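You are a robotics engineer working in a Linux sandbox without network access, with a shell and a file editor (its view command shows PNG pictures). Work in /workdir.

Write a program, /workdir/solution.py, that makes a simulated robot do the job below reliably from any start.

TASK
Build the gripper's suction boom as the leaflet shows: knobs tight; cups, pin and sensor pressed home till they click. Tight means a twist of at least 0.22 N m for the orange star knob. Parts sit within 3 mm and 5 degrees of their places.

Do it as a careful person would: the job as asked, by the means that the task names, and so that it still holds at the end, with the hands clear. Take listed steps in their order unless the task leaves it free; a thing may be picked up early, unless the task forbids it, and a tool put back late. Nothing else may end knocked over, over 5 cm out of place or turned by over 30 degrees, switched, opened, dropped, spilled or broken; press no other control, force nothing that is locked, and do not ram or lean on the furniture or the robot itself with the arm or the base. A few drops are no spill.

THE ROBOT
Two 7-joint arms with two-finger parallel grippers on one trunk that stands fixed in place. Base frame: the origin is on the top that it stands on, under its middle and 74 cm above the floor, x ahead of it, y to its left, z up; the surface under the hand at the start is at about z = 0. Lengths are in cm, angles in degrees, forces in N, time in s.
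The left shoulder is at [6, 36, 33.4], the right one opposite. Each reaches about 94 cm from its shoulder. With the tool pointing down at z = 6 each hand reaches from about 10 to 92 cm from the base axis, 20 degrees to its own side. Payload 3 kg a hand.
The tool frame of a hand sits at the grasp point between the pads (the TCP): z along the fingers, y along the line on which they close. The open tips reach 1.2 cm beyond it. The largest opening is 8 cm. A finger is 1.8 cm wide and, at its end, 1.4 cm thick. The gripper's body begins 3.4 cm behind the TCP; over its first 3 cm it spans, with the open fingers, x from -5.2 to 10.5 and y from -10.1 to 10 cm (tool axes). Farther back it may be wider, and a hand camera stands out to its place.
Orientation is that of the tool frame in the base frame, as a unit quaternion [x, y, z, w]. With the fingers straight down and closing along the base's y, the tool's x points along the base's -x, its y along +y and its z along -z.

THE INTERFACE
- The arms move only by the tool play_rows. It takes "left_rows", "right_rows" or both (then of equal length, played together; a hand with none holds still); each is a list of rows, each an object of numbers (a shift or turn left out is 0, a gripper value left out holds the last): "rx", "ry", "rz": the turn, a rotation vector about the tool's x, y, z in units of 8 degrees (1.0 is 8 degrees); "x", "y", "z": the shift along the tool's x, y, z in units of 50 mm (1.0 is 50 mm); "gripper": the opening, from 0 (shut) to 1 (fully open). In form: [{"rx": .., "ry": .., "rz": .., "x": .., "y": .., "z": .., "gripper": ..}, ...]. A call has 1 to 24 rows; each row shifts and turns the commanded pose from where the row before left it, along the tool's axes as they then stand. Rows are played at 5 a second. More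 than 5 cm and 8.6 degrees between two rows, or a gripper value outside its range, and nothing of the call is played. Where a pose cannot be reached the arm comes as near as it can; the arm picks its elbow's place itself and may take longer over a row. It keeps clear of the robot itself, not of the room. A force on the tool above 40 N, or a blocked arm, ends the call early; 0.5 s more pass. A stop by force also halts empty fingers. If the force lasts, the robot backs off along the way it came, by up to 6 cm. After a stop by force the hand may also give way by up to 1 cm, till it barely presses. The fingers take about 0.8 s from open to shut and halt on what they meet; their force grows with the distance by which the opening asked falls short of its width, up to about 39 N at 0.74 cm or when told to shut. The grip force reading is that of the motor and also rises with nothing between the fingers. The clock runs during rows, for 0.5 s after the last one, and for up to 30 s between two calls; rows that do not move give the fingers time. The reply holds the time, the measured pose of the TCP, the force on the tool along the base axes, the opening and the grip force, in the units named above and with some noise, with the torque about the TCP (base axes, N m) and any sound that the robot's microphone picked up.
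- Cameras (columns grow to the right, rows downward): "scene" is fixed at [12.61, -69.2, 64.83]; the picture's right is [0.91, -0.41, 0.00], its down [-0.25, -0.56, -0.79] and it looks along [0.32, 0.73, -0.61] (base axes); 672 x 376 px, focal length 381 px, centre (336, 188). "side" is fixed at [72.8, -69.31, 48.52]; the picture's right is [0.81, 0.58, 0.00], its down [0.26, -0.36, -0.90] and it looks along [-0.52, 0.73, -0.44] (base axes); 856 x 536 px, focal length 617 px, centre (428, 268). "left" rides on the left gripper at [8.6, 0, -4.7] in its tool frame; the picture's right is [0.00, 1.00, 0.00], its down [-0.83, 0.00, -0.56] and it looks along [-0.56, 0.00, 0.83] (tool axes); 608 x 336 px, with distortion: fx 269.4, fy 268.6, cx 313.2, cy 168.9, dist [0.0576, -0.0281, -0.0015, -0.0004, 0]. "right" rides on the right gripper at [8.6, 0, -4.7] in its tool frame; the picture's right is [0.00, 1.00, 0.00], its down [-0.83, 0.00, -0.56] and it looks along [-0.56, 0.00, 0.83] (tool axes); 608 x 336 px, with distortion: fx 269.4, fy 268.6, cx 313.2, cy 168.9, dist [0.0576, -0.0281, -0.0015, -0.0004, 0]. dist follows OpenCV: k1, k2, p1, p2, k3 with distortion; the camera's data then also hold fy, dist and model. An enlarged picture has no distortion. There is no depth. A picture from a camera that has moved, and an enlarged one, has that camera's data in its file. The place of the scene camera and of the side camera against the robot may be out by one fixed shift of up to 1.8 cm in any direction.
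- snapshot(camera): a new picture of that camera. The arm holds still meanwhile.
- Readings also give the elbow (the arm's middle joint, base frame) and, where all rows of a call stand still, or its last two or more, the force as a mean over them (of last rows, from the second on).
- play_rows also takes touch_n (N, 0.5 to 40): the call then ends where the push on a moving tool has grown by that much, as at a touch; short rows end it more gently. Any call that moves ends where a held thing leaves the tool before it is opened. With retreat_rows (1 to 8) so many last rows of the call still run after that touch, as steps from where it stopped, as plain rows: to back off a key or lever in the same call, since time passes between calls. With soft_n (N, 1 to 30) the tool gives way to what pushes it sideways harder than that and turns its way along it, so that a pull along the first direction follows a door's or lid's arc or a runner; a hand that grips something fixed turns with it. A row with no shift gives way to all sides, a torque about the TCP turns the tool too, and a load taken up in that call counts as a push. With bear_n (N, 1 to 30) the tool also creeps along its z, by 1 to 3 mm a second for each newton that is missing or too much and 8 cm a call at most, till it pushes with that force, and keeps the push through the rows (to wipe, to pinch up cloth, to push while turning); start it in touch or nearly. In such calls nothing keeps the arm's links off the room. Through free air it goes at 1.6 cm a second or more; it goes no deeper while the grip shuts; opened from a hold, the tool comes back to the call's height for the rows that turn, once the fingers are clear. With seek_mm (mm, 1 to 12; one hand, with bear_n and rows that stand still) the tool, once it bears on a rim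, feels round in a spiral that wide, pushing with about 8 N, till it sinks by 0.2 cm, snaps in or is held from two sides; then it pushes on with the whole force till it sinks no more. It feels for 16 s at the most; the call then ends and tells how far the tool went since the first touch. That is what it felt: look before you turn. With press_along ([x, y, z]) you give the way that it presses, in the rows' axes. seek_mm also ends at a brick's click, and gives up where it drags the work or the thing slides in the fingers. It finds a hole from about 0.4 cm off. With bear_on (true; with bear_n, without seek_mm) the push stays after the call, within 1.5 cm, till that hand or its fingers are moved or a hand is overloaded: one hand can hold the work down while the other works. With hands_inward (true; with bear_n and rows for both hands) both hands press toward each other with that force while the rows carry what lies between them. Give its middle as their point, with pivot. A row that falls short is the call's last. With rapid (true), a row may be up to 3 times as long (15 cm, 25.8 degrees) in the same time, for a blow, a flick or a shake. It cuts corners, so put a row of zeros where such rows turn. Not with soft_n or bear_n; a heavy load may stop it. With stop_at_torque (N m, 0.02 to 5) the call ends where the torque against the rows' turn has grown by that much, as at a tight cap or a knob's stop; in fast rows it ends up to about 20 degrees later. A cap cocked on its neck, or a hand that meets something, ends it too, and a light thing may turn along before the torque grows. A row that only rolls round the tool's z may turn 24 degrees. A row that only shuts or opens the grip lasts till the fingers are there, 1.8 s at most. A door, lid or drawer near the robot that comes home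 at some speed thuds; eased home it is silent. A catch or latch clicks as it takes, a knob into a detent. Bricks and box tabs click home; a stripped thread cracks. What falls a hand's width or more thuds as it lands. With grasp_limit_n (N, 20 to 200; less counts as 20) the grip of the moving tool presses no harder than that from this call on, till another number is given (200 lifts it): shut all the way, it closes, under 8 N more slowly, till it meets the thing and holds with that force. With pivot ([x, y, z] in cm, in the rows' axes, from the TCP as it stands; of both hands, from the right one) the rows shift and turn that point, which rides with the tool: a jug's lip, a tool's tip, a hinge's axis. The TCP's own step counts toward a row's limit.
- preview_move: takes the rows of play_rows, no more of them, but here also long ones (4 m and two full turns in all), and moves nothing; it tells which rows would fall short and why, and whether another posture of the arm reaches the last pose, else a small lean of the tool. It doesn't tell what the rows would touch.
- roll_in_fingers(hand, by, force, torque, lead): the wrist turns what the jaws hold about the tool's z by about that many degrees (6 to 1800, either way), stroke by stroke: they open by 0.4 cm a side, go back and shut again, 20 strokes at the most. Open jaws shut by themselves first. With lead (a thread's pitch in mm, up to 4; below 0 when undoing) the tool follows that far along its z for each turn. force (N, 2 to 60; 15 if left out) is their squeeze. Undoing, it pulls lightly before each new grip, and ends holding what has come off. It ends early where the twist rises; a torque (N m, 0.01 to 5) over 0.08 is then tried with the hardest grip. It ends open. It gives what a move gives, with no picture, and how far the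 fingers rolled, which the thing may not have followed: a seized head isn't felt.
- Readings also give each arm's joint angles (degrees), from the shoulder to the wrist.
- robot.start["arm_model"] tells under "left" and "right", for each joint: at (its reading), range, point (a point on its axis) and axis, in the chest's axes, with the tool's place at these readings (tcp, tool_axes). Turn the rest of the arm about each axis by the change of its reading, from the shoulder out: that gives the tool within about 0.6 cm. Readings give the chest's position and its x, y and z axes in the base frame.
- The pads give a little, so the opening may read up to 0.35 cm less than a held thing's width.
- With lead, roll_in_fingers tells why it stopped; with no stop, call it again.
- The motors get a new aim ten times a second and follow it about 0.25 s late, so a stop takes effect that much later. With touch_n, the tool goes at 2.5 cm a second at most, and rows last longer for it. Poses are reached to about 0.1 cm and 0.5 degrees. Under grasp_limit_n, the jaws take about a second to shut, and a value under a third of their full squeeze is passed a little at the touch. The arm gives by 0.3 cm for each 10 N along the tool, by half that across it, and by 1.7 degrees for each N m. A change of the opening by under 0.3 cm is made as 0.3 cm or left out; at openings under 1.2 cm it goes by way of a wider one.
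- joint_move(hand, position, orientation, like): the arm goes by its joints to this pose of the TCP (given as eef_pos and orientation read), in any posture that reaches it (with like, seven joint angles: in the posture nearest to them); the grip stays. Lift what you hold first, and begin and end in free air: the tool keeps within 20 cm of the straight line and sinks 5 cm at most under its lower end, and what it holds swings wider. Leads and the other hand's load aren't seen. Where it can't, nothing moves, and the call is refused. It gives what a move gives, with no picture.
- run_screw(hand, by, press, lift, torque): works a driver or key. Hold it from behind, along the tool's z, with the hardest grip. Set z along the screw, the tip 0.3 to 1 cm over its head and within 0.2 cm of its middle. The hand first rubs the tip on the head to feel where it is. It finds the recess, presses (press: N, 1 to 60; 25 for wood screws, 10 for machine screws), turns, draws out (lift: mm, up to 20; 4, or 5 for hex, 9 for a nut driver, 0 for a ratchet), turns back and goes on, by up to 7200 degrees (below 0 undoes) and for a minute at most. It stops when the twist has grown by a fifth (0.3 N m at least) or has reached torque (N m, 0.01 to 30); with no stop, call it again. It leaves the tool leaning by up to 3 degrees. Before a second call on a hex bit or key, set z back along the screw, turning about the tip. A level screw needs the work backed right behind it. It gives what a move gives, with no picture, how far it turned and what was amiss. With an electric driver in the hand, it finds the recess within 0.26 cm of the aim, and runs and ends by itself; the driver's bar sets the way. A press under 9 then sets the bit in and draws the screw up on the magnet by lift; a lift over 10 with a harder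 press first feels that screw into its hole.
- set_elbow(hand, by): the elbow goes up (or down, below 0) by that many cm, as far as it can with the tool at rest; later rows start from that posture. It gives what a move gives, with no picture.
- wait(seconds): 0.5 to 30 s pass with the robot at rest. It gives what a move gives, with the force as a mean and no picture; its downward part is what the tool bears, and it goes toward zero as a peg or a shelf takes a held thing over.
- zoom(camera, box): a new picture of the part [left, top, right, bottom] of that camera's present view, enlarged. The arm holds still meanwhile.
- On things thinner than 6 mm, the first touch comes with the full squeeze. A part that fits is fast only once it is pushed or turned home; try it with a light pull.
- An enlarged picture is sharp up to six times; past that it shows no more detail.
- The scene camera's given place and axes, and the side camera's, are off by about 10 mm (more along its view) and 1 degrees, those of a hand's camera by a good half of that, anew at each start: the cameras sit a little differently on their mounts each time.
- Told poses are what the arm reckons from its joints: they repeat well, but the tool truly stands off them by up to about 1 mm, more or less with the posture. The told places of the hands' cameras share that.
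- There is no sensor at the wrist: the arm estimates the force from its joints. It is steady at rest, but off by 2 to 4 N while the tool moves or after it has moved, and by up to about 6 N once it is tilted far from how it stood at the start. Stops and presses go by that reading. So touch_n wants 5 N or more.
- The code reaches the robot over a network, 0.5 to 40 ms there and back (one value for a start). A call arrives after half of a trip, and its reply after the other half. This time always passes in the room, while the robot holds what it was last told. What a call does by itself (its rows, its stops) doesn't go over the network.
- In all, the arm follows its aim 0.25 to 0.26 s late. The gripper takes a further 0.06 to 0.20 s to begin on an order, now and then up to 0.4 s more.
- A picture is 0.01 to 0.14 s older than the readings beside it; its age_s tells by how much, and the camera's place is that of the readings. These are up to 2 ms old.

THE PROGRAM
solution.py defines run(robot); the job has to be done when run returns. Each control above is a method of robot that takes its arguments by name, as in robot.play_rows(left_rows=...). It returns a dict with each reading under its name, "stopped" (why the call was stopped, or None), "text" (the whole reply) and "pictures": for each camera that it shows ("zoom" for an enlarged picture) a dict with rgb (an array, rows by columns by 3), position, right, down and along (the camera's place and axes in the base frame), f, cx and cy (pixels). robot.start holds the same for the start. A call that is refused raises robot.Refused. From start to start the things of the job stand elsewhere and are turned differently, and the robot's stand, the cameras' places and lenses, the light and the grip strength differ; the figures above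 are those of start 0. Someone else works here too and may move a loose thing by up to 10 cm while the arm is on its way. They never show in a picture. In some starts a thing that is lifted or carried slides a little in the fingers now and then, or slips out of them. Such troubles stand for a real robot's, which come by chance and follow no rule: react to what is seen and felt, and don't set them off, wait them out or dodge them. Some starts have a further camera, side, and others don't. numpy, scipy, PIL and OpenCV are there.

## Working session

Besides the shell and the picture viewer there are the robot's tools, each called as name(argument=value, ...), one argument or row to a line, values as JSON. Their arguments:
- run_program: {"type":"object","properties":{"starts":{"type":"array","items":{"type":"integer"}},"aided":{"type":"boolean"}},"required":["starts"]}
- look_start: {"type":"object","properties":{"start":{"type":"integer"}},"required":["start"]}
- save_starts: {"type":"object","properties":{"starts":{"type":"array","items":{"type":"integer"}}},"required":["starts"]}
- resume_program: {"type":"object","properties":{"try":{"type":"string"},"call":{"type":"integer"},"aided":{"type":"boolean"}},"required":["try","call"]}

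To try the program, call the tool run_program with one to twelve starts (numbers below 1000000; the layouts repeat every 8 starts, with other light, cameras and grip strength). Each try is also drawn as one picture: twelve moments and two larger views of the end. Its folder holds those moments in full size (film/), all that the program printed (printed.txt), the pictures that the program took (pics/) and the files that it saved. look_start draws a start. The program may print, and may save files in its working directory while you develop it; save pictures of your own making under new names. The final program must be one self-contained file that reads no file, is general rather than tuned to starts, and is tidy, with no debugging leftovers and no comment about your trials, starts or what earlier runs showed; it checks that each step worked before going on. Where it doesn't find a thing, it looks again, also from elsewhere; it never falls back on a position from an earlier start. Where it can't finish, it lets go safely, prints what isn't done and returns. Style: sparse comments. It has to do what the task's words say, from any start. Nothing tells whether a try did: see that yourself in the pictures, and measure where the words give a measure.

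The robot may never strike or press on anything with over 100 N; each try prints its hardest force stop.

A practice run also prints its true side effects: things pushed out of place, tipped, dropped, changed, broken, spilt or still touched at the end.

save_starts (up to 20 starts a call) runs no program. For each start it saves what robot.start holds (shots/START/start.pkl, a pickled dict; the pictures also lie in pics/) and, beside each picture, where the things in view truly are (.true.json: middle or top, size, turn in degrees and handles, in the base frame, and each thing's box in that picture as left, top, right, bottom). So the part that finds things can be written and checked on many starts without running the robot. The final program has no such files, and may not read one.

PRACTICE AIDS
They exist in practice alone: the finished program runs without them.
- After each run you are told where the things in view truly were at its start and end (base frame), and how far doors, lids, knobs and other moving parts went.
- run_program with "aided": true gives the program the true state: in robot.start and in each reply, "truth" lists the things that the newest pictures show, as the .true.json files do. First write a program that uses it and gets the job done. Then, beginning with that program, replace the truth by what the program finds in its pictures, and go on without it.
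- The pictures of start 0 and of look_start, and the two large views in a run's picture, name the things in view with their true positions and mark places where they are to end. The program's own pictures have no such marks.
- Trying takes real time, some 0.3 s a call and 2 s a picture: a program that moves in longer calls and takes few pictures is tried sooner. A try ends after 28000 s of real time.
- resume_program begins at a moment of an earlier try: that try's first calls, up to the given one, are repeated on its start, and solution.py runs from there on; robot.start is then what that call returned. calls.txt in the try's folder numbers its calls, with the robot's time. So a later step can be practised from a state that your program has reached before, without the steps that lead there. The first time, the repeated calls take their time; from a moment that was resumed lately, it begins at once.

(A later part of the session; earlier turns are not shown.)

```bash
cd /workdir; ls dev; wc -l dev/p*.py dev/dbg.py; cat dev/build.sh; cat dev/ed.py; cat dev/p1_geom.py
```

```text
base.py
build.sh
cal0.py
cal1.py
dbg.py
ed.py
lg.sh
m1.py
m2.py
mont.py
p1_geom.py
p2_vision.py
p3_motion.py
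p4_world.py
p5_plan.py
p6_job.py
rect.py
sim.py
t1.py
t10.py
t11.py
t12.py
t13.py
t14.py
t2.py
t3.py
t4.py
t5.py
t6.py
t7.py
t8.py
t9.py
t_common.py
x1.py
x2.py
x3.py
x4.py
x5.py
x6.py
  269 dev/p1_geom.py
  284 dev/p2_vision.py
  169 dev/p3_motion.py
  180 dev/p4_world.py
  269 dev/p5_plan.py
  494 dev/p6_job.py
   72 dev/dbg.py
 1737 total
cd /workdir; cat dev/p1_geom.py dev/p2_vision.py dev/p3_motion.py dev/p4_world.py dev/p5_plan.py dev/p6_job.py dev/dbg.py $1 > solution.py; python -m py_compile solution.py
def sub(p, *pairs):
    s = open(p).read()
    for a, b in pairs:
        assert s.count(a) == 1, (p, s.count(a), a)
        s = s.replace(a, b)
    open(p, 'w').write(s)
def cut(p, a, b, new):
    s = open(p).read(); i = s.index(a); j = s.index(b, i) if b else len(s)
    open(p, 'w').write(s[:i] + new + s[j:])
P1,P2,P3,P4,P5,P6=('dev/%s.py'%n for n in('p1_geom','p2_vision','p3_motion','p4_world','p5_plan','p6_job'))
"""Builds the suction boom: arms and block on the studs, then knobs, springs, cups, sensor and pin.

Lengths are in cm and angles in degrees. Poses are 4 x 4 matrices in the base frame.
"""
import heapq
import math
from collections import Counter, namedtuple
from functools import cached_property, lru_cache
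from itertools import islice, product

import cv2
import numpy as np
from scipy.optimize import least_squares
from scipy.spatial import ConvexHull
from scipy.spatial.transform import Rotation


class Trouble(Exception):
    """A step did not work out."""


# ---------------------------------------------------------------- poses

def frame(x=0.0, y=0.0, z=0.0, yaw=0.0, pitch=0.0):
    a, b = math.radians(yaw), math.radians(pitch)
    ca, sa, cb, sb = math.cos(a), math.sin(a), math.cos(b), math.sin(b)
    return np.array([[ca * cb, -sa, ca * sb, x], [sa * cb, ca, sa * sb, y], [-sb, 0, cb, z], [0, 0, 0, 1.0]])


def pose_of(position, axes):
    pose = np.eye(4)
    pose[:3, :3], pose[:3, 3] = axes, position
    return pose


def twist(delta):
    """The pose of a shift and a rotation vector."""
    return pose_of(delta[:3], Rotation.from_rotvec(delta[3:], degrees=True).as_matrix())


def inverse(pose):
    return pose_of(-pose[:3, :3].T @ pose[:3, 3], pose[:3, :3].T)


def carried(pose, points):
    return np.asarray(points, float) @ pose[:3, :3].T + pose[:3, 3]


def shifted(pose, x=0.0, y=0.0, z=0.0):
    return frame(x, y, z) @ pose


def turn_between(a, b):
    return Rotation.from_matrix(a[:3, :3].T @ b[:3, :3]).as_rotvec(degrees=True)


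def gap(a, b):
    return float(np.linalg.norm(a[:3, 3] - b[:3, 3]))


def lean(pose):
    """Angle between the pose's z axis and the vertical line."""
    return math.degrees(math.acos(min(1.0, abs(pose[2, 2]))))


def wrap(angle):
    return (angle + 180) % 360 - 180


DOWN = frame(pitch=180)


# ---------------------------------------------------------------- shapes

# An upright prism with half sides hu and hv, grown by a radius that runs from r0 to r1.
Piece = namedtuple('Piece', 'u v z0 z1 hu hv r0 r1 lobes colour')


def box(u0, u1, v0, v1, z0, z1, colour=None):
    return Piece((u0 + u1) / 2, (v0 + v1) / 2, z0, z1, (u1 - u0) / 2, (v1 - v0) / 2, 0, 0, 0, colour)


def rod(r0, r1, z0, z1, colour=None, u=0, v=0, lobes=0):
    return Piece(u, v, z0, z1, 0, 0, r0, r1, lobes, colour)


def hole(radius, z, u=0, v=0):
    return rod(radius, radius, z, z, None, u, v)


def saddle(u0, u1, colour):
    return (box(u0, u1, -1.8, 1.8, 1.8, 3.0, colour), box(-2.8, -2.1, -1.8, 1.8, 0, 1.8, colour),
            box(2.1, 2.8, -1.8, 1.8, 0, 1.8, colour), hole(0.52, 3.0))


PITCH = 2.75
HOLES = [k * PITCH for k in range(-8, 9) if k % 4 != 2]
STUDS = [6 * PITCH, 2 * PITCH, -2 * PITCH, -6 * PITCH]
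SHAPES = {
    'boom': (box(-2, 2, -23.5, 23.5, 3, 7, 'grey'), box(-2, 2, 23.5, 24.3, 3, 7, 'orange'),
             box(-3.4, 3.4, -24.5, -23.5, 1.6, 8.4, 'black'),
             *(box(-3, 3, v - 1.6, v + 1.6, 0, 5.3, 'blue') for v in (-21, 21)),
             *(box(-5, 5, v - 1.3, v + 1.3, 0, 0.8, 'blue') for v in (-21, 21)),
             *(rod(0.4, 0.4, 7, 9, v=v) for v in STUDS), *(hole(0.35, 7, v=v) for v in HOLES)),
    'leaflet': (box(0, 0.4, -21, 21, 0, 30, 'grey'),),
    'rack': (box(-5, 5, -1.6, 1.6, 0, 1.6, 'grey'), box(-1.1, 1.1, -3.8, 3.8, 0, 0.4, 'grey')),
    'strip': (box(-1.5, 1.5, -5, 5, 0, 0.8),),
    'arm': (*saddle(-2.8, 6.55, 'black'), rod(0.6, 0.6, 3, 6.25, u=5), rod(0.38, 0.28, 6.25, 7.25, 'yellow', u=5),
            box(6.55, 7.33, -0.45, 0.45, 2.0, 2.8)),
    'block': (*saddle(-6.4, 6.4, 'red'), hole(0.6, 3.0, u=-5), hole(0.75, 3.0, u=5),
              box(-3.45, -2.35, -1.15, 1.15, 3.0, 3.0, 'grey'), box(2.35, 3.45, -1.4, 1.4, 3.0, 3.0, 'grey')),
    'knob': (rod(0.89, 0.89, 0.06, 1.18, 'orange'), rod(1.56, 1.56, 1.18, 2.35, 'orange', lobes=0.14)),
    'spring': (rod(1.0, 1.0, 0.04, 3.26, 'yellow'), hole(0.65, 3.26)),
    'cup': (rod(1.11, 1.11, 0.05, 1.5), rod(1.1, 2.08, 1.5, 2.1, 'blue'), rod(2.08, 2.08, 2.1, 2.31, 'blue'),
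            rod(2.08, 1.42, 2.31, 2.75, 'blue'), rod(1.42, 1.42, 2.75, 2.94, 'blue'), rod(1.42, 2.5, 2.94, 4.06, 'blue')),
    'pin': (rod(0.5, 0.5, 0, 1.1), rod(1.0, 1.0, 1.1, 1.58), rod(0.7, 0.7, 1.58, 8.8), rod(0.7, 0.3, 8.8, 10.1)),
    'sensor': (rod(0.63, 0.63, 0, 1.1), rod(1.08, 1.08, 1.1, 1.64), rod(0.9, 0.9, 1.64, 7.03, 'grey'),
               rod(0.85, 0.85, 7.03, 8.0, 'orange')),
    'base': (rod(10, 9, 0, 6), rod(8, 8, 6, 20), rod(8, 13, 20, 26), rod(13, 13, 26, 42)),
    'pole': (rod(6, 6, 0, 70),),
    'fence': (box(-40, 45, 0, 0.1, 0, 90),),
}


FINGER = (box(-0.9, 0.9, 0, 1.4, -1.0, 1.2), box(-1.0, 1.0, 0.8, 2.1, -1.9, -1.0), box(-1.05, 1.05, 1.0, 2.6, -3.4, -1.9))
BODY = (box(-1.6, 1.6, -10.2, 10.2, -5, -3.4), box(-2.1, 2.1, -10.4, 10.4, -7.5, -5),
        box(-3.2, 3.2, -10.4, 10.4, -10.5, -7.5), box(-5.9, -3.6, -1.6, 1.6, -9, -4.5),
        box(7, 11.2, -2.2, 2.2, -8.6, -4.5), box(9, 10.7, -2.2, 2.2, -4.5, -3.5),
        box(2, 7.3, -1, 1, -10, -6.5), rod(5.5, 5.5, -26, -10.5))


def radius_at(piece, z, u, v):
    share = np.clip((z - piece.z0) / max(piece.z1 - piece.z0, 1e-6), 0, 1)
    radius = piece.r0 + (piece.r1 - piece.r0) * share
    return radius + piece.lobes * np.cos(6 * np.arctan2(v, u)) if piece.lobes else radius


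def outside(a, b):
    return np.hypot(np.maximum(a, 0), np.maximum(b, 0)) + np.minimum(np.maximum(a, b), 0)


def piece_distance(piece, points):
    u, v, z = points[..., 0] - piece.u, points[..., 1] - piece.v, points[..., 2]
    flat = outside(np.abs(u) - piece.hu, np.abs(v) - piece.hv) - radius_at(piece, z, u, v)
    return outside(flat, np.maximum(piece.z0 - z, z - piece.z1))


def rim(piece, z, spacing):
    """Points round the piece at height z, and the outline's direction at each."""
    if piece.hu:
        corners = np.array([[1, 1], [-1, 1], [-1, -1], [1, -1], [1, 1]]) * (piece.hu, piece.hv)
        flat, along = [], []
        for a, b in zip(corners, corners[1:]):
            count = math.ceil(np.linalg.norm(b - a) / spacing)
            flat.append(a + np.outer(np.arange(count) + 0.5, b - a) / count)
            along.append(np.tile(b - a, (count, 1)))
        flat, along = np.vstack(flat), np.vstack(along)
    else:
        angles = np.linspace(0, 2 * np.pi, max(8, math.ceil(7 * max(piece.r0, piece.r1) / spacing)), endpoint=False)
        flat = np.c_[np.cos(angles), np.sin(angles)]
        flat = flat * np.reshape(radius_at(piece, z, *flat.T), (-1, 1))
        along = np.roll(flat, -1, 0) - np.roll(flat, 1, 0)
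    level = np.zeros(len(flat))
    return np.c_[flat + (piece.u, piece.v), level + z], np.c_[along, level]


@lru_cache(None)
def skin(piece, spacing):
    """Points all over the piece's surface."""
    reach = max(piece.r0, piece.r1)
    us, vs, zs = (np.linspace(-half, half, math.ceil(2 * half / spacing) + 1)
                  for half in (piece.hu + reach, piece.hv + reach, (piece.z1 - piece.z0) / 2))
    face = np.stack(np.meshgrid(us + piece.u, vs + piece.v, (piece.z0, piece.z1)), -1).reshape(-1, 3)
    walls = [rim(piece, z + (piece.z0 + piece.z1) / 2, spacing)[0] for z in zs]
    return np.vstack([face[piece_distance(piece, face) < 1e-6], *walls])


@lru_cache(None)
def surface(pieces, spacing):
    return np.vstack([skin(piece, spacing) for piece in pieces])


@lru_cache(None)
def bounds(pieces):
    points = surface(pieces, 1.0)
    return points.min(0) - 0.1, points.max(0) + 0.1


def solid_distance(pieces, points):
    return np.min([piece_distance(piece, points) for piece in pieces if piece.z1 > piece.z0], 0)


class Thing:
    def __init__(self, kind, pose, pieces=None, marks=None):
        self.kind, self.pose, self.marks = kind, pose, marks
        self.pieces = pieces or SHAPES[kind]

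    def at(self, pose):
        return Thing(self.kind, pose, self.pieces, self.marks)

    def points(self, spacing=0.6):
        return carried(self.pose, surface(self.pieces, spacing))

    def middle(self):
        return carried(self.pose, surface(self.pieces, 0.6).mean(0))


def fingers(tool, opening):
    return [Thing('finger', tool @ frame(yaw=yaw) @ frame(0, opening / 2), FINGER) for yaw in (0, 180)]


def distance(things, points, cap=3.0):
    """Signed distance from each point to the nearest of the things, up to cap."""
    flat = points.reshape(-1, 3)
    result = np.full(len(flat), cap)
    for thing in things:
        low, high = bounds(thing.pieces)
        local = carried(inverse(thing.pose), flat)
        near = np.flatnonzero(((local > low - cap) & (local < high + cap)).all(1))
        if len(near):
            result[near] = np.minimum(result[near], solid_distance(thing.pieces, local[near]))
    return result.reshape(points.shape[:-1])


def extent(things):
    return max(np.ptp(bounds(thing.pieces), axis=0).max() for thing in things)


FAR = 2.5


@lru_cache(None)
def field(pieces):
    """A grid of distances round the pieces: its corner, step and values, and the corners of the pieces' hull."""
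    low, high = bounds(pieces)
    step = float(np.prod(high - low + 2 * FAR) / 1.5e6) ** (1 / 3)
    axes = [np.arange(a - FAR, b + FAR + step, step, dtype=np.float32) for a, b in zip(low, high)]
    values = np.minimum(solid_distance(pieces, np.stack(np.meshgrid(*axes, indexing='ij'), -1)), FAR)
    points = surface(pieces, 1.5)
    return low - FAR, step, values, points[ConvexHull(points).vertices]


class Obstacles:
    """Points on the things that a hand and its load have to keep clear of."""

    def __init__(self, things):
        self.things = things
        cloud = np.vstack([thing.points(0.5 if extent([thing]) < 25 or thing.kind == 'boom' else 1.2) for thing in things])
        self.cloud = np.ascontiguousarray(cloud[np.argsort(cloud[:, 1])].T, np.float32)

    def spare(self, pieces, poses, table=True):
        """The least distance between the pieces at any of the poses and the things or the table."""
        corner, step, values, hull = field(pieces)
        poses = np.asarray(poses, np.float32)
        hull = (hull @ poses[:, :3, :3].transpose(0, 2, 1) + poses[:, None, :3, 3]).reshape(-1, 3)
        low, high = hull.min(0) - FAR, hull.max(0) + FAR
        near = self.cloud[:, slice(*np.searchsorted(self.cloud[1], (low[1], high[1])))]
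        near = near[:, (near[0] > low[0]) & (near[0] < high[0]) & (near[2] > low[2]) & (near[2] < high[2])]
        local = poses[:, :3, :3].transpose(0, 2, 1) @ (near - poses[:, :3, 3:])
        cells = ((local - np.float32(corner[:, None])) / np.float32(step) + 0.5).astype(np.int32)
        cells = np.ravel_multi_index(cells.transpose(1, 0, 2), values.shape, mode='clip')
        return float(values.take(cells).min(initial=min(FAR, low[2] + FAR) if table else FAR))

    def room(self, poses, opening):
        """The least distance that the hand has to spare at these poses, less a margin."""
        poses = np.asarray(poses)
        tips = np.vstack([poses @ finger.pose for finger in fingers(np.eye(4), opening)])
        least = self.spare(FINGER, tips) - 0.15
        return least if least < 0 else min(least, self.spare(BODY, poses) - 0.45)
```

```bash
cd /workdir; cat dev/p2_vision.py
```

```text
# ---------------------------------------------------------------- pictures

HUES = {'red': (-3, 11), 'orange': (22, 12), 'yellow': (56, 22), 'blue': (222, 26)}
RAY_STEPS = np.r_[np.geomspace(0.006, 0.3, 28), np.linspace(0.32, 0.9, 30)]


def ramp(value, low, high):
    return np.clip((value - low) / (high - low), 0, 1)


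class Picture:
    """An undistorted picture of a hand camera with its colour and edge maps."""

    def __init__(self, data, hand, tool, opening):
        self.rgb, self.f = data['rgb'], data['f']
        self.centre = np.array([data['cx'], data['cy']], float)
        self.size = np.array(self.rgb.shape[1::-1])
        self.hand, self.tool = hand, tool
        self.fingers = fingers(tool, opening)
        self.maps = {}

    @property
    def camera(self):
        return self.tool @ self.hand.mount

    def project(self, points, camera=None):
        local = carried(inverse(self.camera if camera is None else camera), points)
        return local[..., :2] / np.maximum(local[..., 2:], 0.1) * self.f + self.centre

    def on_level(self, pixels, z):
        eye = self.camera
        rays = np.c_[(np.atleast_2d(pixels) - self.centre) / self.f, np.ones(len(np.atleast_2d(pixels)))] @ eye[:3, :3].T
        return eye[:3, 3] + rays * (z - eye[2, 3]) / np.minimum(rays[:, 2:], -0.05)

    def shows(self, points, things):
        """Which of the points lie in the picture with none of the things in front."""
        pixels = self.project(points)
        seen = ((pixels > 3) & (pixels < self.size - 4)).all(1)
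        rays = points[seen, None] + (self.camera[:3, 3] - points[seen, None]) * RAY_STEPS[:, None]
        seen[seen] = distance([*self.fingers, *things], rays, 0.0).min(1, initial=0) > -0.02
        return seen

    def colour(self, name, blur=0):
        """How surely each pixel has that colour, from 0 to 1."""
        if (name, blur) in self.maps:
            return self.maps[name, blur]
        if blur:
            value = cv2.GaussianBlur(self.colour(name), (0, 0), blur)
        else:
            rgb = cv2.GaussianBlur(self.rgb.astype(np.float32), (0, 0), 0.9)
            hue, saturation, bright = cv2.split(cv2.cvtColor(rgb, cv2.COLOR_RGB2HSV))
            red, green, blue = cv2.split(np.log(rgb + 12))
            greenness = green - (red + blue) / 2
            if name in HUES:
                middle, half = HUES[name]
                value = ramp(np.abs(wrap(hue - middle)), half + 4, half - 4) * ramp(bright, 20, 40)
                value *= ramp(saturation, 0.5, 0.62) if name == 'blue' else ramp(saturation, 0.28, 0.45)
            else:
                value = ramp(greenness, 0.17, 0.09) * ramp(saturation * bright, 85, 55) * ramp(red - blue, 0.6, 0.4)
                value *= ramp(bright, 150, 100) if name == 'black' else ramp(bright, 35, 70)
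        self.maps[name, blur] = value
        return value

    def slopes(self, blur):
        """Colour gradients, scaled so that every clear edge peaks at about 1."""
        if ('slopes', blur) not in self.maps:
            smooth = cv2.GaussianBlur(np.sqrt(self.rgb.astype(np.float32) + 4), (0, 0), blur)
            gx, gy = (cv2.Sobel(smooth, -1, k, 1 - k, scale=(blur + 0.6) / 8) for k in (1, 0))
            peak = cv2.dilate(np.sqrt((gx ** 2 + gy ** 2).sum(2)), np.ones((2 * blur + 7, 2 * blur + 7)))
            gain = 1 / np.sqrt(cv2.blur(peak, (3, 3)) ** 2 + 0.5 ** 2)[..., None]
            self.maps['slopes', blur] = gx * gain, gy * gain
        return self.maps['slopes', blur]

    def silhouette(self, things, grow):
        mask = np.zeros(self.rgb.shape[:2], np.uint8)
        for thing in things:
            for piece in thing.pieces:
                points = carried(thing.pose, skin(piece, 1.0))
                points = points[carried(inverse(self.camera), points)[:, 2] > 1]
                if len(points):
                    cv2.fillConvexPoly(mask, cv2.convexHull(self.project(points).round().astype(np.int32)), 1)
        return cv2.dilate(mask, np.ones((2 * grow + 1, 2 * grow + 1), np.uint8)) > 0


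def sample(image, pixels, beyond=0.0):
    return cv2.remap(image, pixels.astype(np.float32), None, cv2.INTER_LINEAR, borderValue=beyond)


def edges_of(thing, eye, spacing):
    """Points and directions of the thing's edges and of its outline as seen from eye."""
    if thing.marks:
        return carried(thing.pose, thing.marks[0]), thing.marks[1] @ thing.pose[:3, :3].T
    eye = carried(inverse(thing.pose), eye)
    points, directions = [], []
    for piece in thing.pieces:
        for z in {piece.z0, piece.z1}:
            ring, along = rim(piece, z, spacing)
            for other in thing.pieces:
                if piece.hu and other.hu and other.colour == piece.colour and other is not piece:
                    apart = piece_distance(other, ring) > 0.01
                    ring, along = ring[apart], along[apart]
            points.append(ring)
            directions.append(along)
        height = piece.z1 - piece.z0
        if height and not piece.lobes:
            if piece.hu:
                feet = tops = [(a * piece.hu, b * piece.hv) for a in (-1, 1) for b in (-1, 1)]
            else:
                u, v = eye[0] - piece.u, eye[1] - piece.v
                cosine = (piece.r0 + (piece.r1 - piece.r0) * (eye[2] - piece.z0) / height) / (math.hypot(u, v) + 1e-6)
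                angles = [math.atan2(v, u) + s * math.acos(cosine) for s in (-1, 1)] if abs(cosine) < 1 else []
                feet, tops = ([(r * math.cos(a), r * math.sin(a)) for a in angles] for r in (piece.r0, piece.r1))
            count = math.ceil(height / spacing)
            for foot, top in zip(feet, tops):
                foot, top = np.r_[foot, piece.z0], np.r_[top, piece.z1]
                points.append(foot + (piece.u, piece.v, 0) + np.outer(np.arange(count) + 0.5, top - foot) / count)
                directions.append(np.tile(top - foot, (count, 1)))
    directions = np.vstack(directions) @ thing.pose[:3, :3].T
    return carried(thing.pose, np.vstack(points)), directions / np.linalg.norm(directions, axis=1, keepdims=True)


def marked(thing, picture):
    """The thing with the edges that the picture shows on it in place of those of its shape."""
    points = np.vstack([thing.points(0.06), edges_of(thing, picture.camera[:3, 3], 0.03)[0]])
    points = points[np.random.default_rng(0).permutation(len(points))[:30000]]
    gx, gy = (sample(slope, picture.project(points)[None])[0] for slope in picture.slopes(1))
    xx, xy, yy = (gx * gx).sum(1), (gx * gy).sum(1), (gy * gy).sum(1)
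    strong = np.flatnonzero(np.hypot(xx - yy, 2 * xy) > 0.5)
    strong = strong[picture.shows(points[strong], [thing])][:400]
    angles = np.arctan2(2 * xy, xx - yy)[strong] / 2
    along = np.c_[-np.sin(angles), np.cos(angles)] @ picture.camera[:3, :2].T
    return Thing(thing.kind, thing.pose, marks=(carried(inverse(thing.pose), points[strong]), along @ thing.pose[:3, :3]))


@lru_cache(None)
def paint(pieces, spacing):
    """For each colour, points just under the surface of the pieces that have it."""
    result = {}
    for piece in pieces:
        if piece.colour and piece.z1 > piece.z0:
            inset = min(0.15, (piece.z1 - piece.z0) / 3)
            core = piece._replace(z0=piece.z0 + inset, z1=piece.z1 - inset, **{
                name: getattr(piece, name) - inset for name in ('hu', 'hv', 'r0', 'r1') if getattr(piece, name)})
            points = skin(core, spacing)
            for mark in pieces:
                if mark.z1 == mark.z0:
                    points = points[piece_distance(mark._replace(z0=-9, z1=99), points) > 0.05]
            result.setdefault(piece.colour, []).append(points)
    return {colour: np.vstack(points) for colour, points in result.items()}


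class Template:
    """The edges and colours that a picture should show of some things."""

    def __init__(self, picture, things, others):
        self.picture = picture
        everything = [*things, *others]
        spacing = round(0.08 * math.sqrt(extent(things)), 2)
        points, directions = map(np.vstack, zip(*(edges_of(t, picture.camera[:3, 3], spacing) for t in things)))
        seen = picture.shows(points, everything)
        self.edges, self.directions = points[seen], directions[seen]
        self.colours, self.count, self.grain = [], 0, 2.5 * spacing
        for thing in things:
            for colour, points in paint(thing.pieces, self.grain).items():
                points = carried(thing.pose, points)
                rest = tuple(piece for piece in thing.pieces if piece.colour != colour and piece.z1 > piece.z0)
                cover = [t for t in everything if t is not thing] + ([Thing('', thing.pose, rest)] if rest else [])
                points = points[picture.shows(points, cover)]
                if len(points):
                    self.colours.append((colour, points))
                    self.count += len(points)
        self.length = len(self.edges) * spacing
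        self.scale = picture.f / np.linalg.norm(things[0].middle() - picture.camera[:3, 3])

    def match(self, motions, blur):
        """For each motion of the things, the shares of edge and of colour that the picture bears out."""
        picture = self.picture
        poses = (inverse(picture.camera) @ motions).astype(np.float32)

        def pixels(points):
            local = points.astype(np.float32) @ poses[:, :3, :3].transpose(0, 2, 1) + poses[:, None, :3, 3]
            return local[..., :2] / np.maximum(local[..., 2:], 0.1) * np.float32(picture.f) + np.float32(picture.centre)

        at = pixels(self.edges)
        along = pixels(self.edges + 0.1 * self.directions) - at
        along /= np.linalg.norm(along, axis=2, keepdims=True) + 1e-6
        gx, gy = (sample(slope, at) for slope in picture.slopes(blur))
        across = np.linalg.norm(gx * along[..., 1:] - gy * along[..., :1], axis=2)
        strength = np.maximum(across - np.linalg.norm(gx * along[..., :1] + gy * along[..., 1:], axis=2), 0)
        edge = (strength ** 1.5).mean(1)
        if not self.count:
            return edge, edge * 0 + 1
        return edge, sum(sample(picture.colour(c, blur), pixels(p)).sum(1) for c, p in self.colours) / self.count


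Fit = namedtuple('Fit', 'motion edge colour length')


def fit(things, pictures, others, spread, pivot=None, rounds=10, tries=250):
    """Finds the rigid motion of the things, within spread about the pivot, that matches the pictures best."""
    pivot = frame(*things[0].middle()) if pivot is None else pivot
    spread = np.array(spread, float)
    free = np.flatnonzero(spread)
    lever = spread * np.repeat([1, math.radians(extent(things) / 3)], 3)
    rng = np.random.default_rng(0)

    def motions(draws):
        deltas = np.zeros((len(draws), 6))
        deltas[:, free] = draws * spread[free]
        result = np.tile(np.eye(4), (len(draws), 1, 1))
        result[:, :3, :3] = Rotation.from_rotvec(deltas[:, 3:], degrees=True).as_matrix()
        result[:, :3, 3] = deltas[:, :3]
        return pivot @ result @ inverse(pivot)

    mean, cover = np.zeros(len(free)), np.eye(len(free))
    for step in range(rounds):
        if step in (0, rounds // 2):
            start = motions(mean[None])[0]
            moved = [thing.at(start @ thing.pose) for thing in things]
            templates = [Template(picture, moved, others) for picture in pictures]
            templates = [t for t in templates if len(t.edges) > 8]
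            if not templates:
                return Fit(start, 0.0, 0.0, 0.0)
            weights = np.array([t.length for t in templates]) / sum(t.length for t in templates)
        draws = rng.multivariate_normal(mean, cover, tries * (2 if step == 0 else 1))
        draws[0] = mean
        trial = motions(draws) @ inverse(start)
        wander = (np.sqrt(np.diag(cover)) * lever[free]).max() * min(1.0, 2.5 - 2.5 * (step + 1) / rounds)
        score = -0.004 * (draws ** 2).sum(1)
        for template, weight in zip(templates, weights):
            blur = min((1, 2, 4, 8), key=lambda b: abs(b - 0.35 * wander * template.scale))
            edge, colour = template.match(trial, blur)
            score += weight * (edge + (0.6 if step < rounds // 2 else 0.2) * colour)
        best = draws[np.argsort(-score)[:tries // 10]]
        cover = 0.25 * cover + 0.9 * np.cov(best.T).reshape(cover.shape) + 0.3 * np.outer(*[best.mean(0) - mean] * 2)
        mean = best.mean(0)
    motion = motions(mean[None])
    edge, colour = weights @ np.array([t.match(motion @ inverse(start), 1) for t in templates])[..., 0]
    return Fit(motion[0], float(edge), float(colour), sum(t.length for t in templates))


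GRID = 0.4
AREA = (4, 70, -66, 74)


def sightings(thing, colour, pictures, known, yaws, least):
    """Poses on the table where the pictures, less the known things, have a patch of the thing's colour and form."""
    points = carried(thing.pose, paint(thing.pieces, GRID / 2)[colour])
    xs, ys = np.arange(*AREA[:2], GRID), np.arange(*AREA[2:], GRID)
    cells = np.stack(np.meshgrid(xs, ys, np.percentile(points[:, 2], 75), indexing='ij'), -1)[:, :, 0]
    total, count = np.zeros((2, len(xs), len(ys)), np.float32)
    for picture in pictures:
        pixels = picture.project(cells)
        valid = sample(1 - picture.silhouette([*picture.fingers, *known], 1).astype(np.float32), pixels)
        valid *= ((pixels > 0) & (pixels < picture.size - 1)).all(2)
        total += valid * sample(picture.colour(colour), pixels)
        count += valid
    share = total / np.maximum(count, 0.5)
    half = math.ceil(np.abs(points[:, :2]).max() * 1.2 / GRID) + 5
    scores = []
    for yaw in yaws:
        body = np.zeros((2 * half + 1, 2 * half + 1), np.float32)
        body[tuple(np.round(carried(frame(yaw=yaw), points)[:, :2] / GRID).astype(int).T + half)] = 1
        halo = cv2.dilate(body, np.ones((7, 7))) - cv2.dilate(body, np.ones((3, 3)))
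        scores.append(cv2.filter2D(share, -1, body / body.sum() - 0.8 * halo / halo.sum(), borderType=cv2.BORDER_CONSTANT))
    best = np.max(scores, 0)
    peaks = np.argwhere((best >= cv2.dilate(best, np.ones((7, 7)))) & (best > least))
    peaks = sorted(peaks, key=lambda peak: -best[tuple(peak)])
    turn = np.argmax(scores, 0)
    return [(float(best[i, j]), frame(xs[i], ys[j], 0, yaws[turn[i, j]]) @ thing.pose) for i, j in peaks]


def dark_spots(picture, width):
    """Middles of the dark round spots that are about width pixels wide."""
    grey = cv2.GaussianBlur(picture.rgb.astype(np.float32).mean(2), (0, 0), 0.7)
    size = int(1.2 * width) * 2 + 1
    ground = cv2.morphologyEx(grey, cv2.MORPH_CLOSE, cv2.getStructuringElement(cv2.MORPH_ELLIPSE, (size, size)))
    _, _, stats, middles = cv2.connectedComponentsWithStats((grey < 0.55 * ground).astype(np.uint8))
    left, top, wide, high, area = stats.T
    good = (area > 0.3 * width ** 2) & (area < 1.6 * width ** 2) & (area > 0.66 * wide * high)
    good &= (left > 1) & (top > 1) & (left + wide < picture.size[0] - 1) & (top + high < picture.size[1] - 1)
    return middles[good]
```

```bash
cd /workdir; cat dev/p3_motion.py
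```

```text
# ---------------------------------------------------------------- one arm

FULL_OPENING = 8.0
CAMERA_TILT = 34.0
WRIST, WRIST_OFFSET = 20.7, 8.8
SHOULDER_BULGE = (0, -4, 0)


def axes_of(data):
    u, _, v = np.linalg.svd(np.c_[data['right'], data['down'], data['along']])
    return u @ v


def between(a, b, step, swing=8.0):
    """Poses on the straight way from a to b, without a."""
    turn = turn_between(a, b)
    count = max(1, math.ceil(gap(a, b) / step - 1e-6), math.ceil(np.linalg.norm(turn) / swing - 1e-6))
    return [pose_of(a[:3, 3] + share * (b[:3, 3] - a[:3, 3]), (a @ twist(np.r_[0, 0, 0, share * turn]))[:3, :3])
            for share in np.arange(1, count + 1) / count]


def through(poses, step, swing=8.0):
    return [pose for a, b in zip(poses, poses[1:]) for pose in between(a, b, step, swing)]


class Hand:
    def __init__(self, robot, side):
        self.robot, self.side = robot, side
        self.outward = 1 if side == 'left' else -1
        self.reply = robot.start
        shoulders = {name: np.add(robot.start['chest position'], robot.start['arm_model'][name]['point'][0])
                     for name in ('left', 'right')}
        self.shoulder = shoulders.pop(side).tolist()
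        self.neighbour = (shoulders.popitem()[1] + SHOULDER_BULGE).tolist()
        self.lens = robot.start['pictures'][side]
        self.told_mount = inverse(self.pose) @ pose_of(self.lens['position'], axes_of(self.lens))
        self.mount = self.told_mount
        self.aim = self.pose
        self.load = self.origin = None
        self.sounds = []

    def reading(self, name):
        return self.reply[f'{self.side}_{name}']

    @property
    def pose(self):
        return pose_of(self.reading('eef_pos'), Rotation.from_quat(self.reading('orientation')).as_matrix())

    @property
    def opening(self):
        return self.reading('opening')

    def rows(self, poses):
        """Rows to the poses, in the steps of 0.01 cm and 0.01 degrees that the robot takes, and the pose where they end."""
        rows, end = [], self.aim
        for pose in poses:
            step = np.r_[carried(inverse(end), pose[:3, 3]), turn_between(end, pose)].round(2)
            rows.append(dict(zip(('x', 'y', 'z', 'rx', 'ry', 'rz'), (step / (5, 5, 5, 8, 8, 8)).tolist())))
            end = end @ twist(step)
        return rows, end

    def play(self, poses, opening=None, rest=1, **options):
        """Plays the poses as rows and tells whether they ran to their end."""
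        poses = [*poses, *[poses[-1]] * rest]
        for first in range(0, len(poses), 24):
            rows, end = self.rows(poses[first:first + 24])
            if opening is not None and first == 0:
                rows[0]['gripper'] = min(1.0, opening / FULL_OPENING)
            self.reply = self.robot.play_rows(**{self.side + '_rows': rows}, **options)
            self.sounds += self.reply.get('heard', '').replace(',', ' ').split()
            pose = self.pose
            if self.reply['stopped'] or 'out of reach' in self.reply['text']:
                self.aim = pose
                return False
            self.aim = end
        return True

    def go(self, poses, step=3.0, **options):
        """Moves through free air, and corrects the reckoning of the commanded pose by the measured one."""
        if not self.play(through([self.aim, *poses], step), **options):
            raise Trouble(f"the {self.side} hand was stopped: {self.reply['stopped'] or 'out of reach'}")
        error = np.r_[carried(inverse(self.aim), self.pose[:3, 3]), turn_between(self.aim, self.pose)]
        self.aim = self.aim @ twist(0.3 * error)

    def feel(self, pose, step, force=6.0):
        """Moves toward the pose and tells whether the hand met something."""
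        return not self.play(between(self.aim, pose, step), rest=0, touch_n=force)

    def grip(self, opening, **options):
        self.play([self.aim], opening, rest=2, **options)

    def raise_elbow(self):
        """Brings the elbow back over the arm when it has swung out sideways."""
        ahead = (carried(self.pose, (0, 0, -WRIST)) - self.shoulder)[:2]
        x, y, _ = np.subtract(self.reading('elbow'), self.shoulder)
        if abs(x * ahead[1] - y * ahead[0]) > 10 * np.linalg.norm(ahead):
            self.reply = self.robot.set_elbow(hand=self.side, by=25)

    def reaches(self, poses):
        picks = np.unique(np.linspace(0, len(poses) - 1, 24).round().astype(int))
        try:
            reply = self.robot.preview_move(**{self.side + '_rows': self.rows([poses[k] for k in picks])[0]})
        except self.robot.Refused:
            return False
        return 'fall short' not in reply['text']

    def bearing(self, pose):
        """The pose's heading from the shoulder, and the tool's roll against that heading."""
        (xx, yx, _, x), (xy, yy, _, y) = pose[:2].tolist()
        heading = math.degrees(math.atan2(y - self.shoulder[1], x - self.shoulder[0]))
        middle = -45 * self.outward
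        return heading, middle + wrap(math.degrees(math.atan2(-xy - yx, yy - xx)) - heading - middle)

    def polar(self, pose):
        """Radius, heading and height about the shoulder, and the tool's roll and lean against that heading."""
        heading, roll = self.bearing(pose)
        up = frame(yaw=-heading)[:3, :3] @ -pose[:3, 2]
        swing = np.array([-up[1], up[0]]) * math.degrees(math.acos(np.clip(up[2], -1, 1))) / (math.hypot(*up[:2]) + 1e-12)
        return np.array([math.dist(pose[:2, 3], self.shoulder[:2]), heading, pose[2, 3], roll, *swing])

    def from_polar(self, radius, heading, z, roll=0.0, swing_x=0.0, swing_y=0.0):
        return frame(*self.shoulder[:2], z, heading) @ twist([radius, 0, 0, swing_x, swing_y, 0]) @ frame(yaw=roll) @ DOWN

    def arc(self, a, b):
        """Poses from a to b that keep off the shoulder and inside the range of the last joint."""
        start, end = self.polar(a), self.polar(b)
        change = np.abs(end - start)
        count = math.ceil(max(gap(a, b) / 5, (change[1] + change[3] + change[4:].sum()) / 15, 1))
        return [self.from_polar(*(start + (end - start) * k / count)) for k in range(1, count)] + [b]

    def strain(self, pose):
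        """How awkward the pose is for the arm; infinite where it is out of the question."""
        heading, roll = self.bearing(pose)
        cos, sin = math.cos(math.radians(heading)), math.sin(math.radians(heading))
        (dx, x), (dy, y), (dz, z) = pose[:3, 2:].tolist()
        outward = dx * cos + dy * sin
        offset = WRIST_OFFSET / (math.hypot(dz, outward) + 1e-9)
        wrist = (x - WRIST * dx + offset * dz * cos, y - WRIST * dy + offset * dz * sin, z - WRIST * dz - offset * outward)
        span = math.dist(wrist, self.shoulder)
        roll = abs(roll + 45 * self.outward)
        apart = math.dist(wrist, self.neighbour)
        if not 16.5 < span < 71 or roll > 160 or abs(heading) > 110 or apart < 18.5:
            return math.inf
        return (max(0, 23 - span) * 0.6 + max(0, span - 58) * 0.15 + max(0, roll - 115) * 0.06 + roll * 0.002
                + max(0, -heading * self.outward - 70) * 0.1 + max(0, 23 - apart) * 0.8)

    def picture(self, things=None, border=1.0):
        """A picture of the things, enlarged, or of the whole view."""
        size = np.array(self.lens['rgb'].shape[1::-1], float)
        middle, half = size / 2, size / 2
        if things:
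            local = carried(inverse(self.pose @ self.mount), np.vstack([thing.points(1.0) for thing in things]))
            depth = np.maximum(local[:, 2:], 3.0)
            pixels = local[:, :2] / depth * self.lens['f'] + (self.lens['cx'], self.lens['cy'])
            pad = border * self.lens['f'] / np.median(depth)
            low, high = np.clip([pixels.min(0) - pad, pixels.max(0) + pad], 0, size)
            half = size / 2 * np.clip(((high - low) / size).max(), 0.2, 1)
            middle = np.clip((low + high) / 2, half, size - half)
        reply = self.robot.zoom(camera=self.side, box=np.r_[middle - half, middle + half].round().astype(int).tolist())
        data = reply['pictures']['zoom']
        tool = pose_of(self.reading('eef_pos'), axes_of(data) @ self.told_mount[:3, :3].T)
        return Picture(data, self, tool, self.opening)

    def viewing(self, point, span, yaw, tilt=-CAMERA_TILT):
        """The tool pose from which the camera looks at the point."""
        pose = frame(yaw=yaw, pitch=-tilt) @ DOWN
        return shifted(pose, *(np.asarray(point) - carried(pose @ self.mount, (0, 0, span))))
```

```bash
cd /workdir; cat dev/p4_world.py
```

```text
# ---------------------------------------------------------------- what is where

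COLOURS = {'block': 'red', 'cup': 'blue', 'knob': 'orange', 'spring': 'yellow', 'arm': 'black'}
COUNTS = {'arm': 3, 'block': 1, 'knob': 4, 'spring': 3, 'cup': 3, 'sensor': 1, 'pin': 1}
SYMMETRY = {'arm': 360, 'block': 360, 'knob': 60}
NEAREST_FENCE, FENCE_FROM_BOOM = 55, 64


def on_table(shift, turn):
    return shift, shift, 0, 0, 0, turn


def move(things, motion):
    for thing in things:
        thing.pose = motion @ thing.pose


def best_views(pictures, thing, count=3):
    """The pictures that show most of the thing, those from straight above first."""
    def worth(picture):
        eye = picture.camera[:3, 3] - thing.middle()
        return picture.shows(thing.points(2.5), []).mean() * (eye[2] / np.linalg.norm(eye)) ** 2

    return sorted(pictures, key=worth, reverse=True)[:count] if len(pictures) > count else pictures


def best_fit(guesses, pictures, others, spread, finalists=2):
    """Fits each group of things in guesses, and gives the group that matches best with its fit."""
    pictures = best_views(pictures, guesses[0][0])

    def run(groups, **effort):
        results = [(group, fit(group, pictures, others, spread, **effort)) for group in groups]
        for group, result in results:
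            move(group, result.motion)
        return sorted(results, key=lambda item: -item[1].edge - 0.4 * item[1].colour)

    if len(guesses) > finalists:
        guesses = [group for group, _ in run(guesses, rounds=5, tries=120)[:finalists]]
    return run(guesses)[0]


def both_ways(things):
    middle = frame(*things[0].middle())
    return [things, [thing.at(middle @ frame(yaw=180) @ inverse(middle) @ thing.pose) for thing in things]]


def variants(thing):
    """The thing, and the turns of it that look much the same."""
    symmetry = SYMMETRY.get(thing.kind)
    if symmetry == 360:
        return both_ways([thing.at(thing.pose)])
    return [[thing.at(thing.pose @ frame(yaw=yaw))] for yaw in ((0, symmetry / 2) if symmetry else (0,))]


def calibrate(hand, pictures, boom):
    """Finds how the hand's camera truly sits, and the boom's pose, from the holes in the boom's top; tells how many fit."""
    holes = np.array([(0, v, 7.0) for v in HOLES])
    spots = [dark_spots(p, 0.7 * p.f / (p.camera[2, 3] - 7) * abs(p.camera[2, 2])) for p in pictures]
    start, mount = boom.pose, hand.told_mount
    slack = np.array([1, 1, 1.5, 1, 1, 1, 5, 5, 5])

    def place(x):
        hand.mount, boom.pose = mount @ twist(x[:6]), start @ frame(x[6], x[7], 0, x[8])

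    def misses(x, pairs):
        place(x)
        errors = [(p.project(carried(boom.pose, holes[k])) - at).ravel() * (p.camera[2, 3] - 7) / p.f
                  for p, (k, at) in zip(pictures, pairs)]
        return np.concatenate([*errors, 0.05 * x / slack])

    def settle(x):
        for tolerance in (1.2, 0.6, 0.25):
            place(x)
            pairs = []
            for picture, found in zip(pictures, spots):
                apart = np.linalg.norm(picture.on_level(found, 7)[:, None] - carried(boom.pose, holes), axis=2)
                near = apart.min(1) < tolerance
                pairs.append((apart.argmin(1)[near], found[near]))
            x = least_squares(misses, x, args=(pairs,), loss='soft_l1', f_scale=0.04).x
        matched = (np.hypot(*misses(x, pairs)[:-9].reshape(-1, 2).T) < 0.08).sum()
        return matched - ((x / slack) ** 2).sum(), x

    matched, x = max((settle(np.r_[shift, np.zeros(7)]) for shift in product((0, -1.1, 1.1), repeat=2)), key=lambda r: r[0])
    place(x)
    return matched


class World:
    def __init__(self, hands):
        self.fixed = [Thing('base', frame(*hand.shoulder[:2])) for hand in hands] + [Thing('pole', frame())]
        self.fence = Thing('fence', frame(30, max(NEAREST_FENCE, hands[0].pose[1, 3] + 14)))
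        self.loose, self.fitted = [], []
        self.boom = self.leaflet = self.rack = None

    def things(self, *left_out):
        return [thing for thing in self.fixed + self.fitted + self.loose if thing not in left_out]

    def around(self, *left_out):
        return Obstacles([*self.things(*left_out), self.fence])

    def find_boom(self, pictures):
        for _, pose in sightings(Thing('boom', frame()), 'grey', pictures, self.fixed, range(-90, 90, 2), 0.35)[:3]:
            (boom,), result = best_fit(both_ways([Thing('boom', pose)]), pictures, self.fixed, on_table(1.2, 1.5))
            log('boom', xyy(boom.pose), result[1:])
            if result.edge > 0.12 and result.colour > 0.55:
                self.boom = boom
                self.fixed.append(boom)
                self.fence.pose = frame(30, boom.pose[1, 3] + FENCE_FROM_BOOM)
                return

    def find_leaflet(self, pictures):
        sheet = np.mgrid[0:1, -19:20:38 / 7, 1.5:29:3].reshape(3, -1).T
        border = np.array([*((0, v, z) for v in (-23, 23) for z in range(1, 30, 3)), *((-2, v, -1) for v in range(-20, 21, 2))])
        poses = np.array([frame(x, y, 0.3, yaw, 30) for x, y, yaw in product(range(35, 71), range(-40, 51, 2), range(-40, 41, 4))])
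        greys = [np.where(picture.silhouette([*picture.fingers, *self.fixed], 1), np.nan, picture.colour('grey')) for picture in pictures]

        def share(points):
            points = points @ poses[:, :3, :3].transpose(0, 2, 1) + poses[:, None, :3, 3]
            values = np.hstack([sample(grey, picture.project(points), np.nan) for picture, grey in zip(pictures, greys)])
            return np.nansum(values, 1) / (np.isfinite(values).sum(1) + 20)

        scores, guesses = share(sheet) - share(border), []
        for pose in poses[np.argsort(-scores)[:100]]:
            if len(guesses) < 4 and all(gap(pose, other.pose) > 3 for other, in guesses):
                guesses.append([Thing('leaflet', pose)])
        if scores.max() > 0.4:
            (leaflet,), result = best_fit(guesses, pictures, self.fixed, on_table(1.2, 3))
            log('leaflet', xyy(leaflet.pose), result[1:], scores.max())
            if result.edge > 0.25 and result.colour > 0.55:
                self.leaflet = leaflet
                self.fixed.append(leaflet)

    def find_rack(self, pictures):
        for _, pose in sightings(Thing('sensor', frame(z=0.5)), 'orange', pictures, self.things(), [0], 0.1)[:3]:
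            guesses = []
            for yaw in range(0, 360, 45):
                rack = shifted(pose, z=-0.5) @ frame(yaw=yaw) @ frame(-3)
                guesses.append([Thing('sensor', pose), Thing('pin', rack @ frame(-3, 0, 0.5)), Thing('rack', rack)])
            (sensor, pin, rack), result = best_fit(guesses, pictures, self.things(), on_table(0.8, 15))
            log('rack', xyy(rack.pose), result[1:])
            if result.edge > 0.12 and result.colour > 0.55:
                self.rack = rack
                self.fixed.append(rack)
                self.loose += [sensor, pin]
                return

    def in_bounds(self, thing):
        u, v, _ = carried(inverse(self.boom.pose), thing.middle())
        return abs(u) < 36 and abs(v) < 60

    def count(self, kind):
        return sum(thing.kind == kind for thing in self.loose + self.fitted)

    def forget_gone(self, picture):
        """Drops the loose things that are not where the picture should show them."""
        for thing in list(self.loose):
            if thing.kind in COLOURS:
                template = Template(picture, [thing], self.things(thing))
                whole = len(paint(thing.pieces, template.grain)[COLOURS[thing.kind]])
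                if template.count > 0.5 * whole and template.match(np.eye(4)[None], 1)[1][0] < 0.4:
                    log('GONE', thing.kind, xyy(thing.pose))
                    self.loose.remove(thing)

    def find_loose(self, pictures, kinds=COLOURS):
        for kind in kinds:
            symmetry = SYMMETRY.get(kind, 0)
            rest = Thing(kind, frame(z=0.8 * (kind == 'cup')))
            yaws = range(0, 360, 10) if symmetry == 360 else [0]
            for score, pose in sightings(rest, COLOURS[kind], pictures, self.things(), yaws, 0.25)[:10]:
                guess = Thing(kind, pose)
                if distance(self.things(), guess.middle()) < 0.3 or not self.in_bounds(guess):
                    continue
                guesses = variants(guess)
                (thing,), result = best_fit(guesses, pictures, self.things(), on_table(0.9, 12 * bool(symmetry)))
                sound = distance(self.things(), thing.points()).min() > -0.7
                log(kind, xyy(thing.pose), round(score, 2), np.round(result[1:], 2), sound)
                if result.edge > 0.25 and result.colour > 0.45 and sound:
                    self.loose.append(thing)
```

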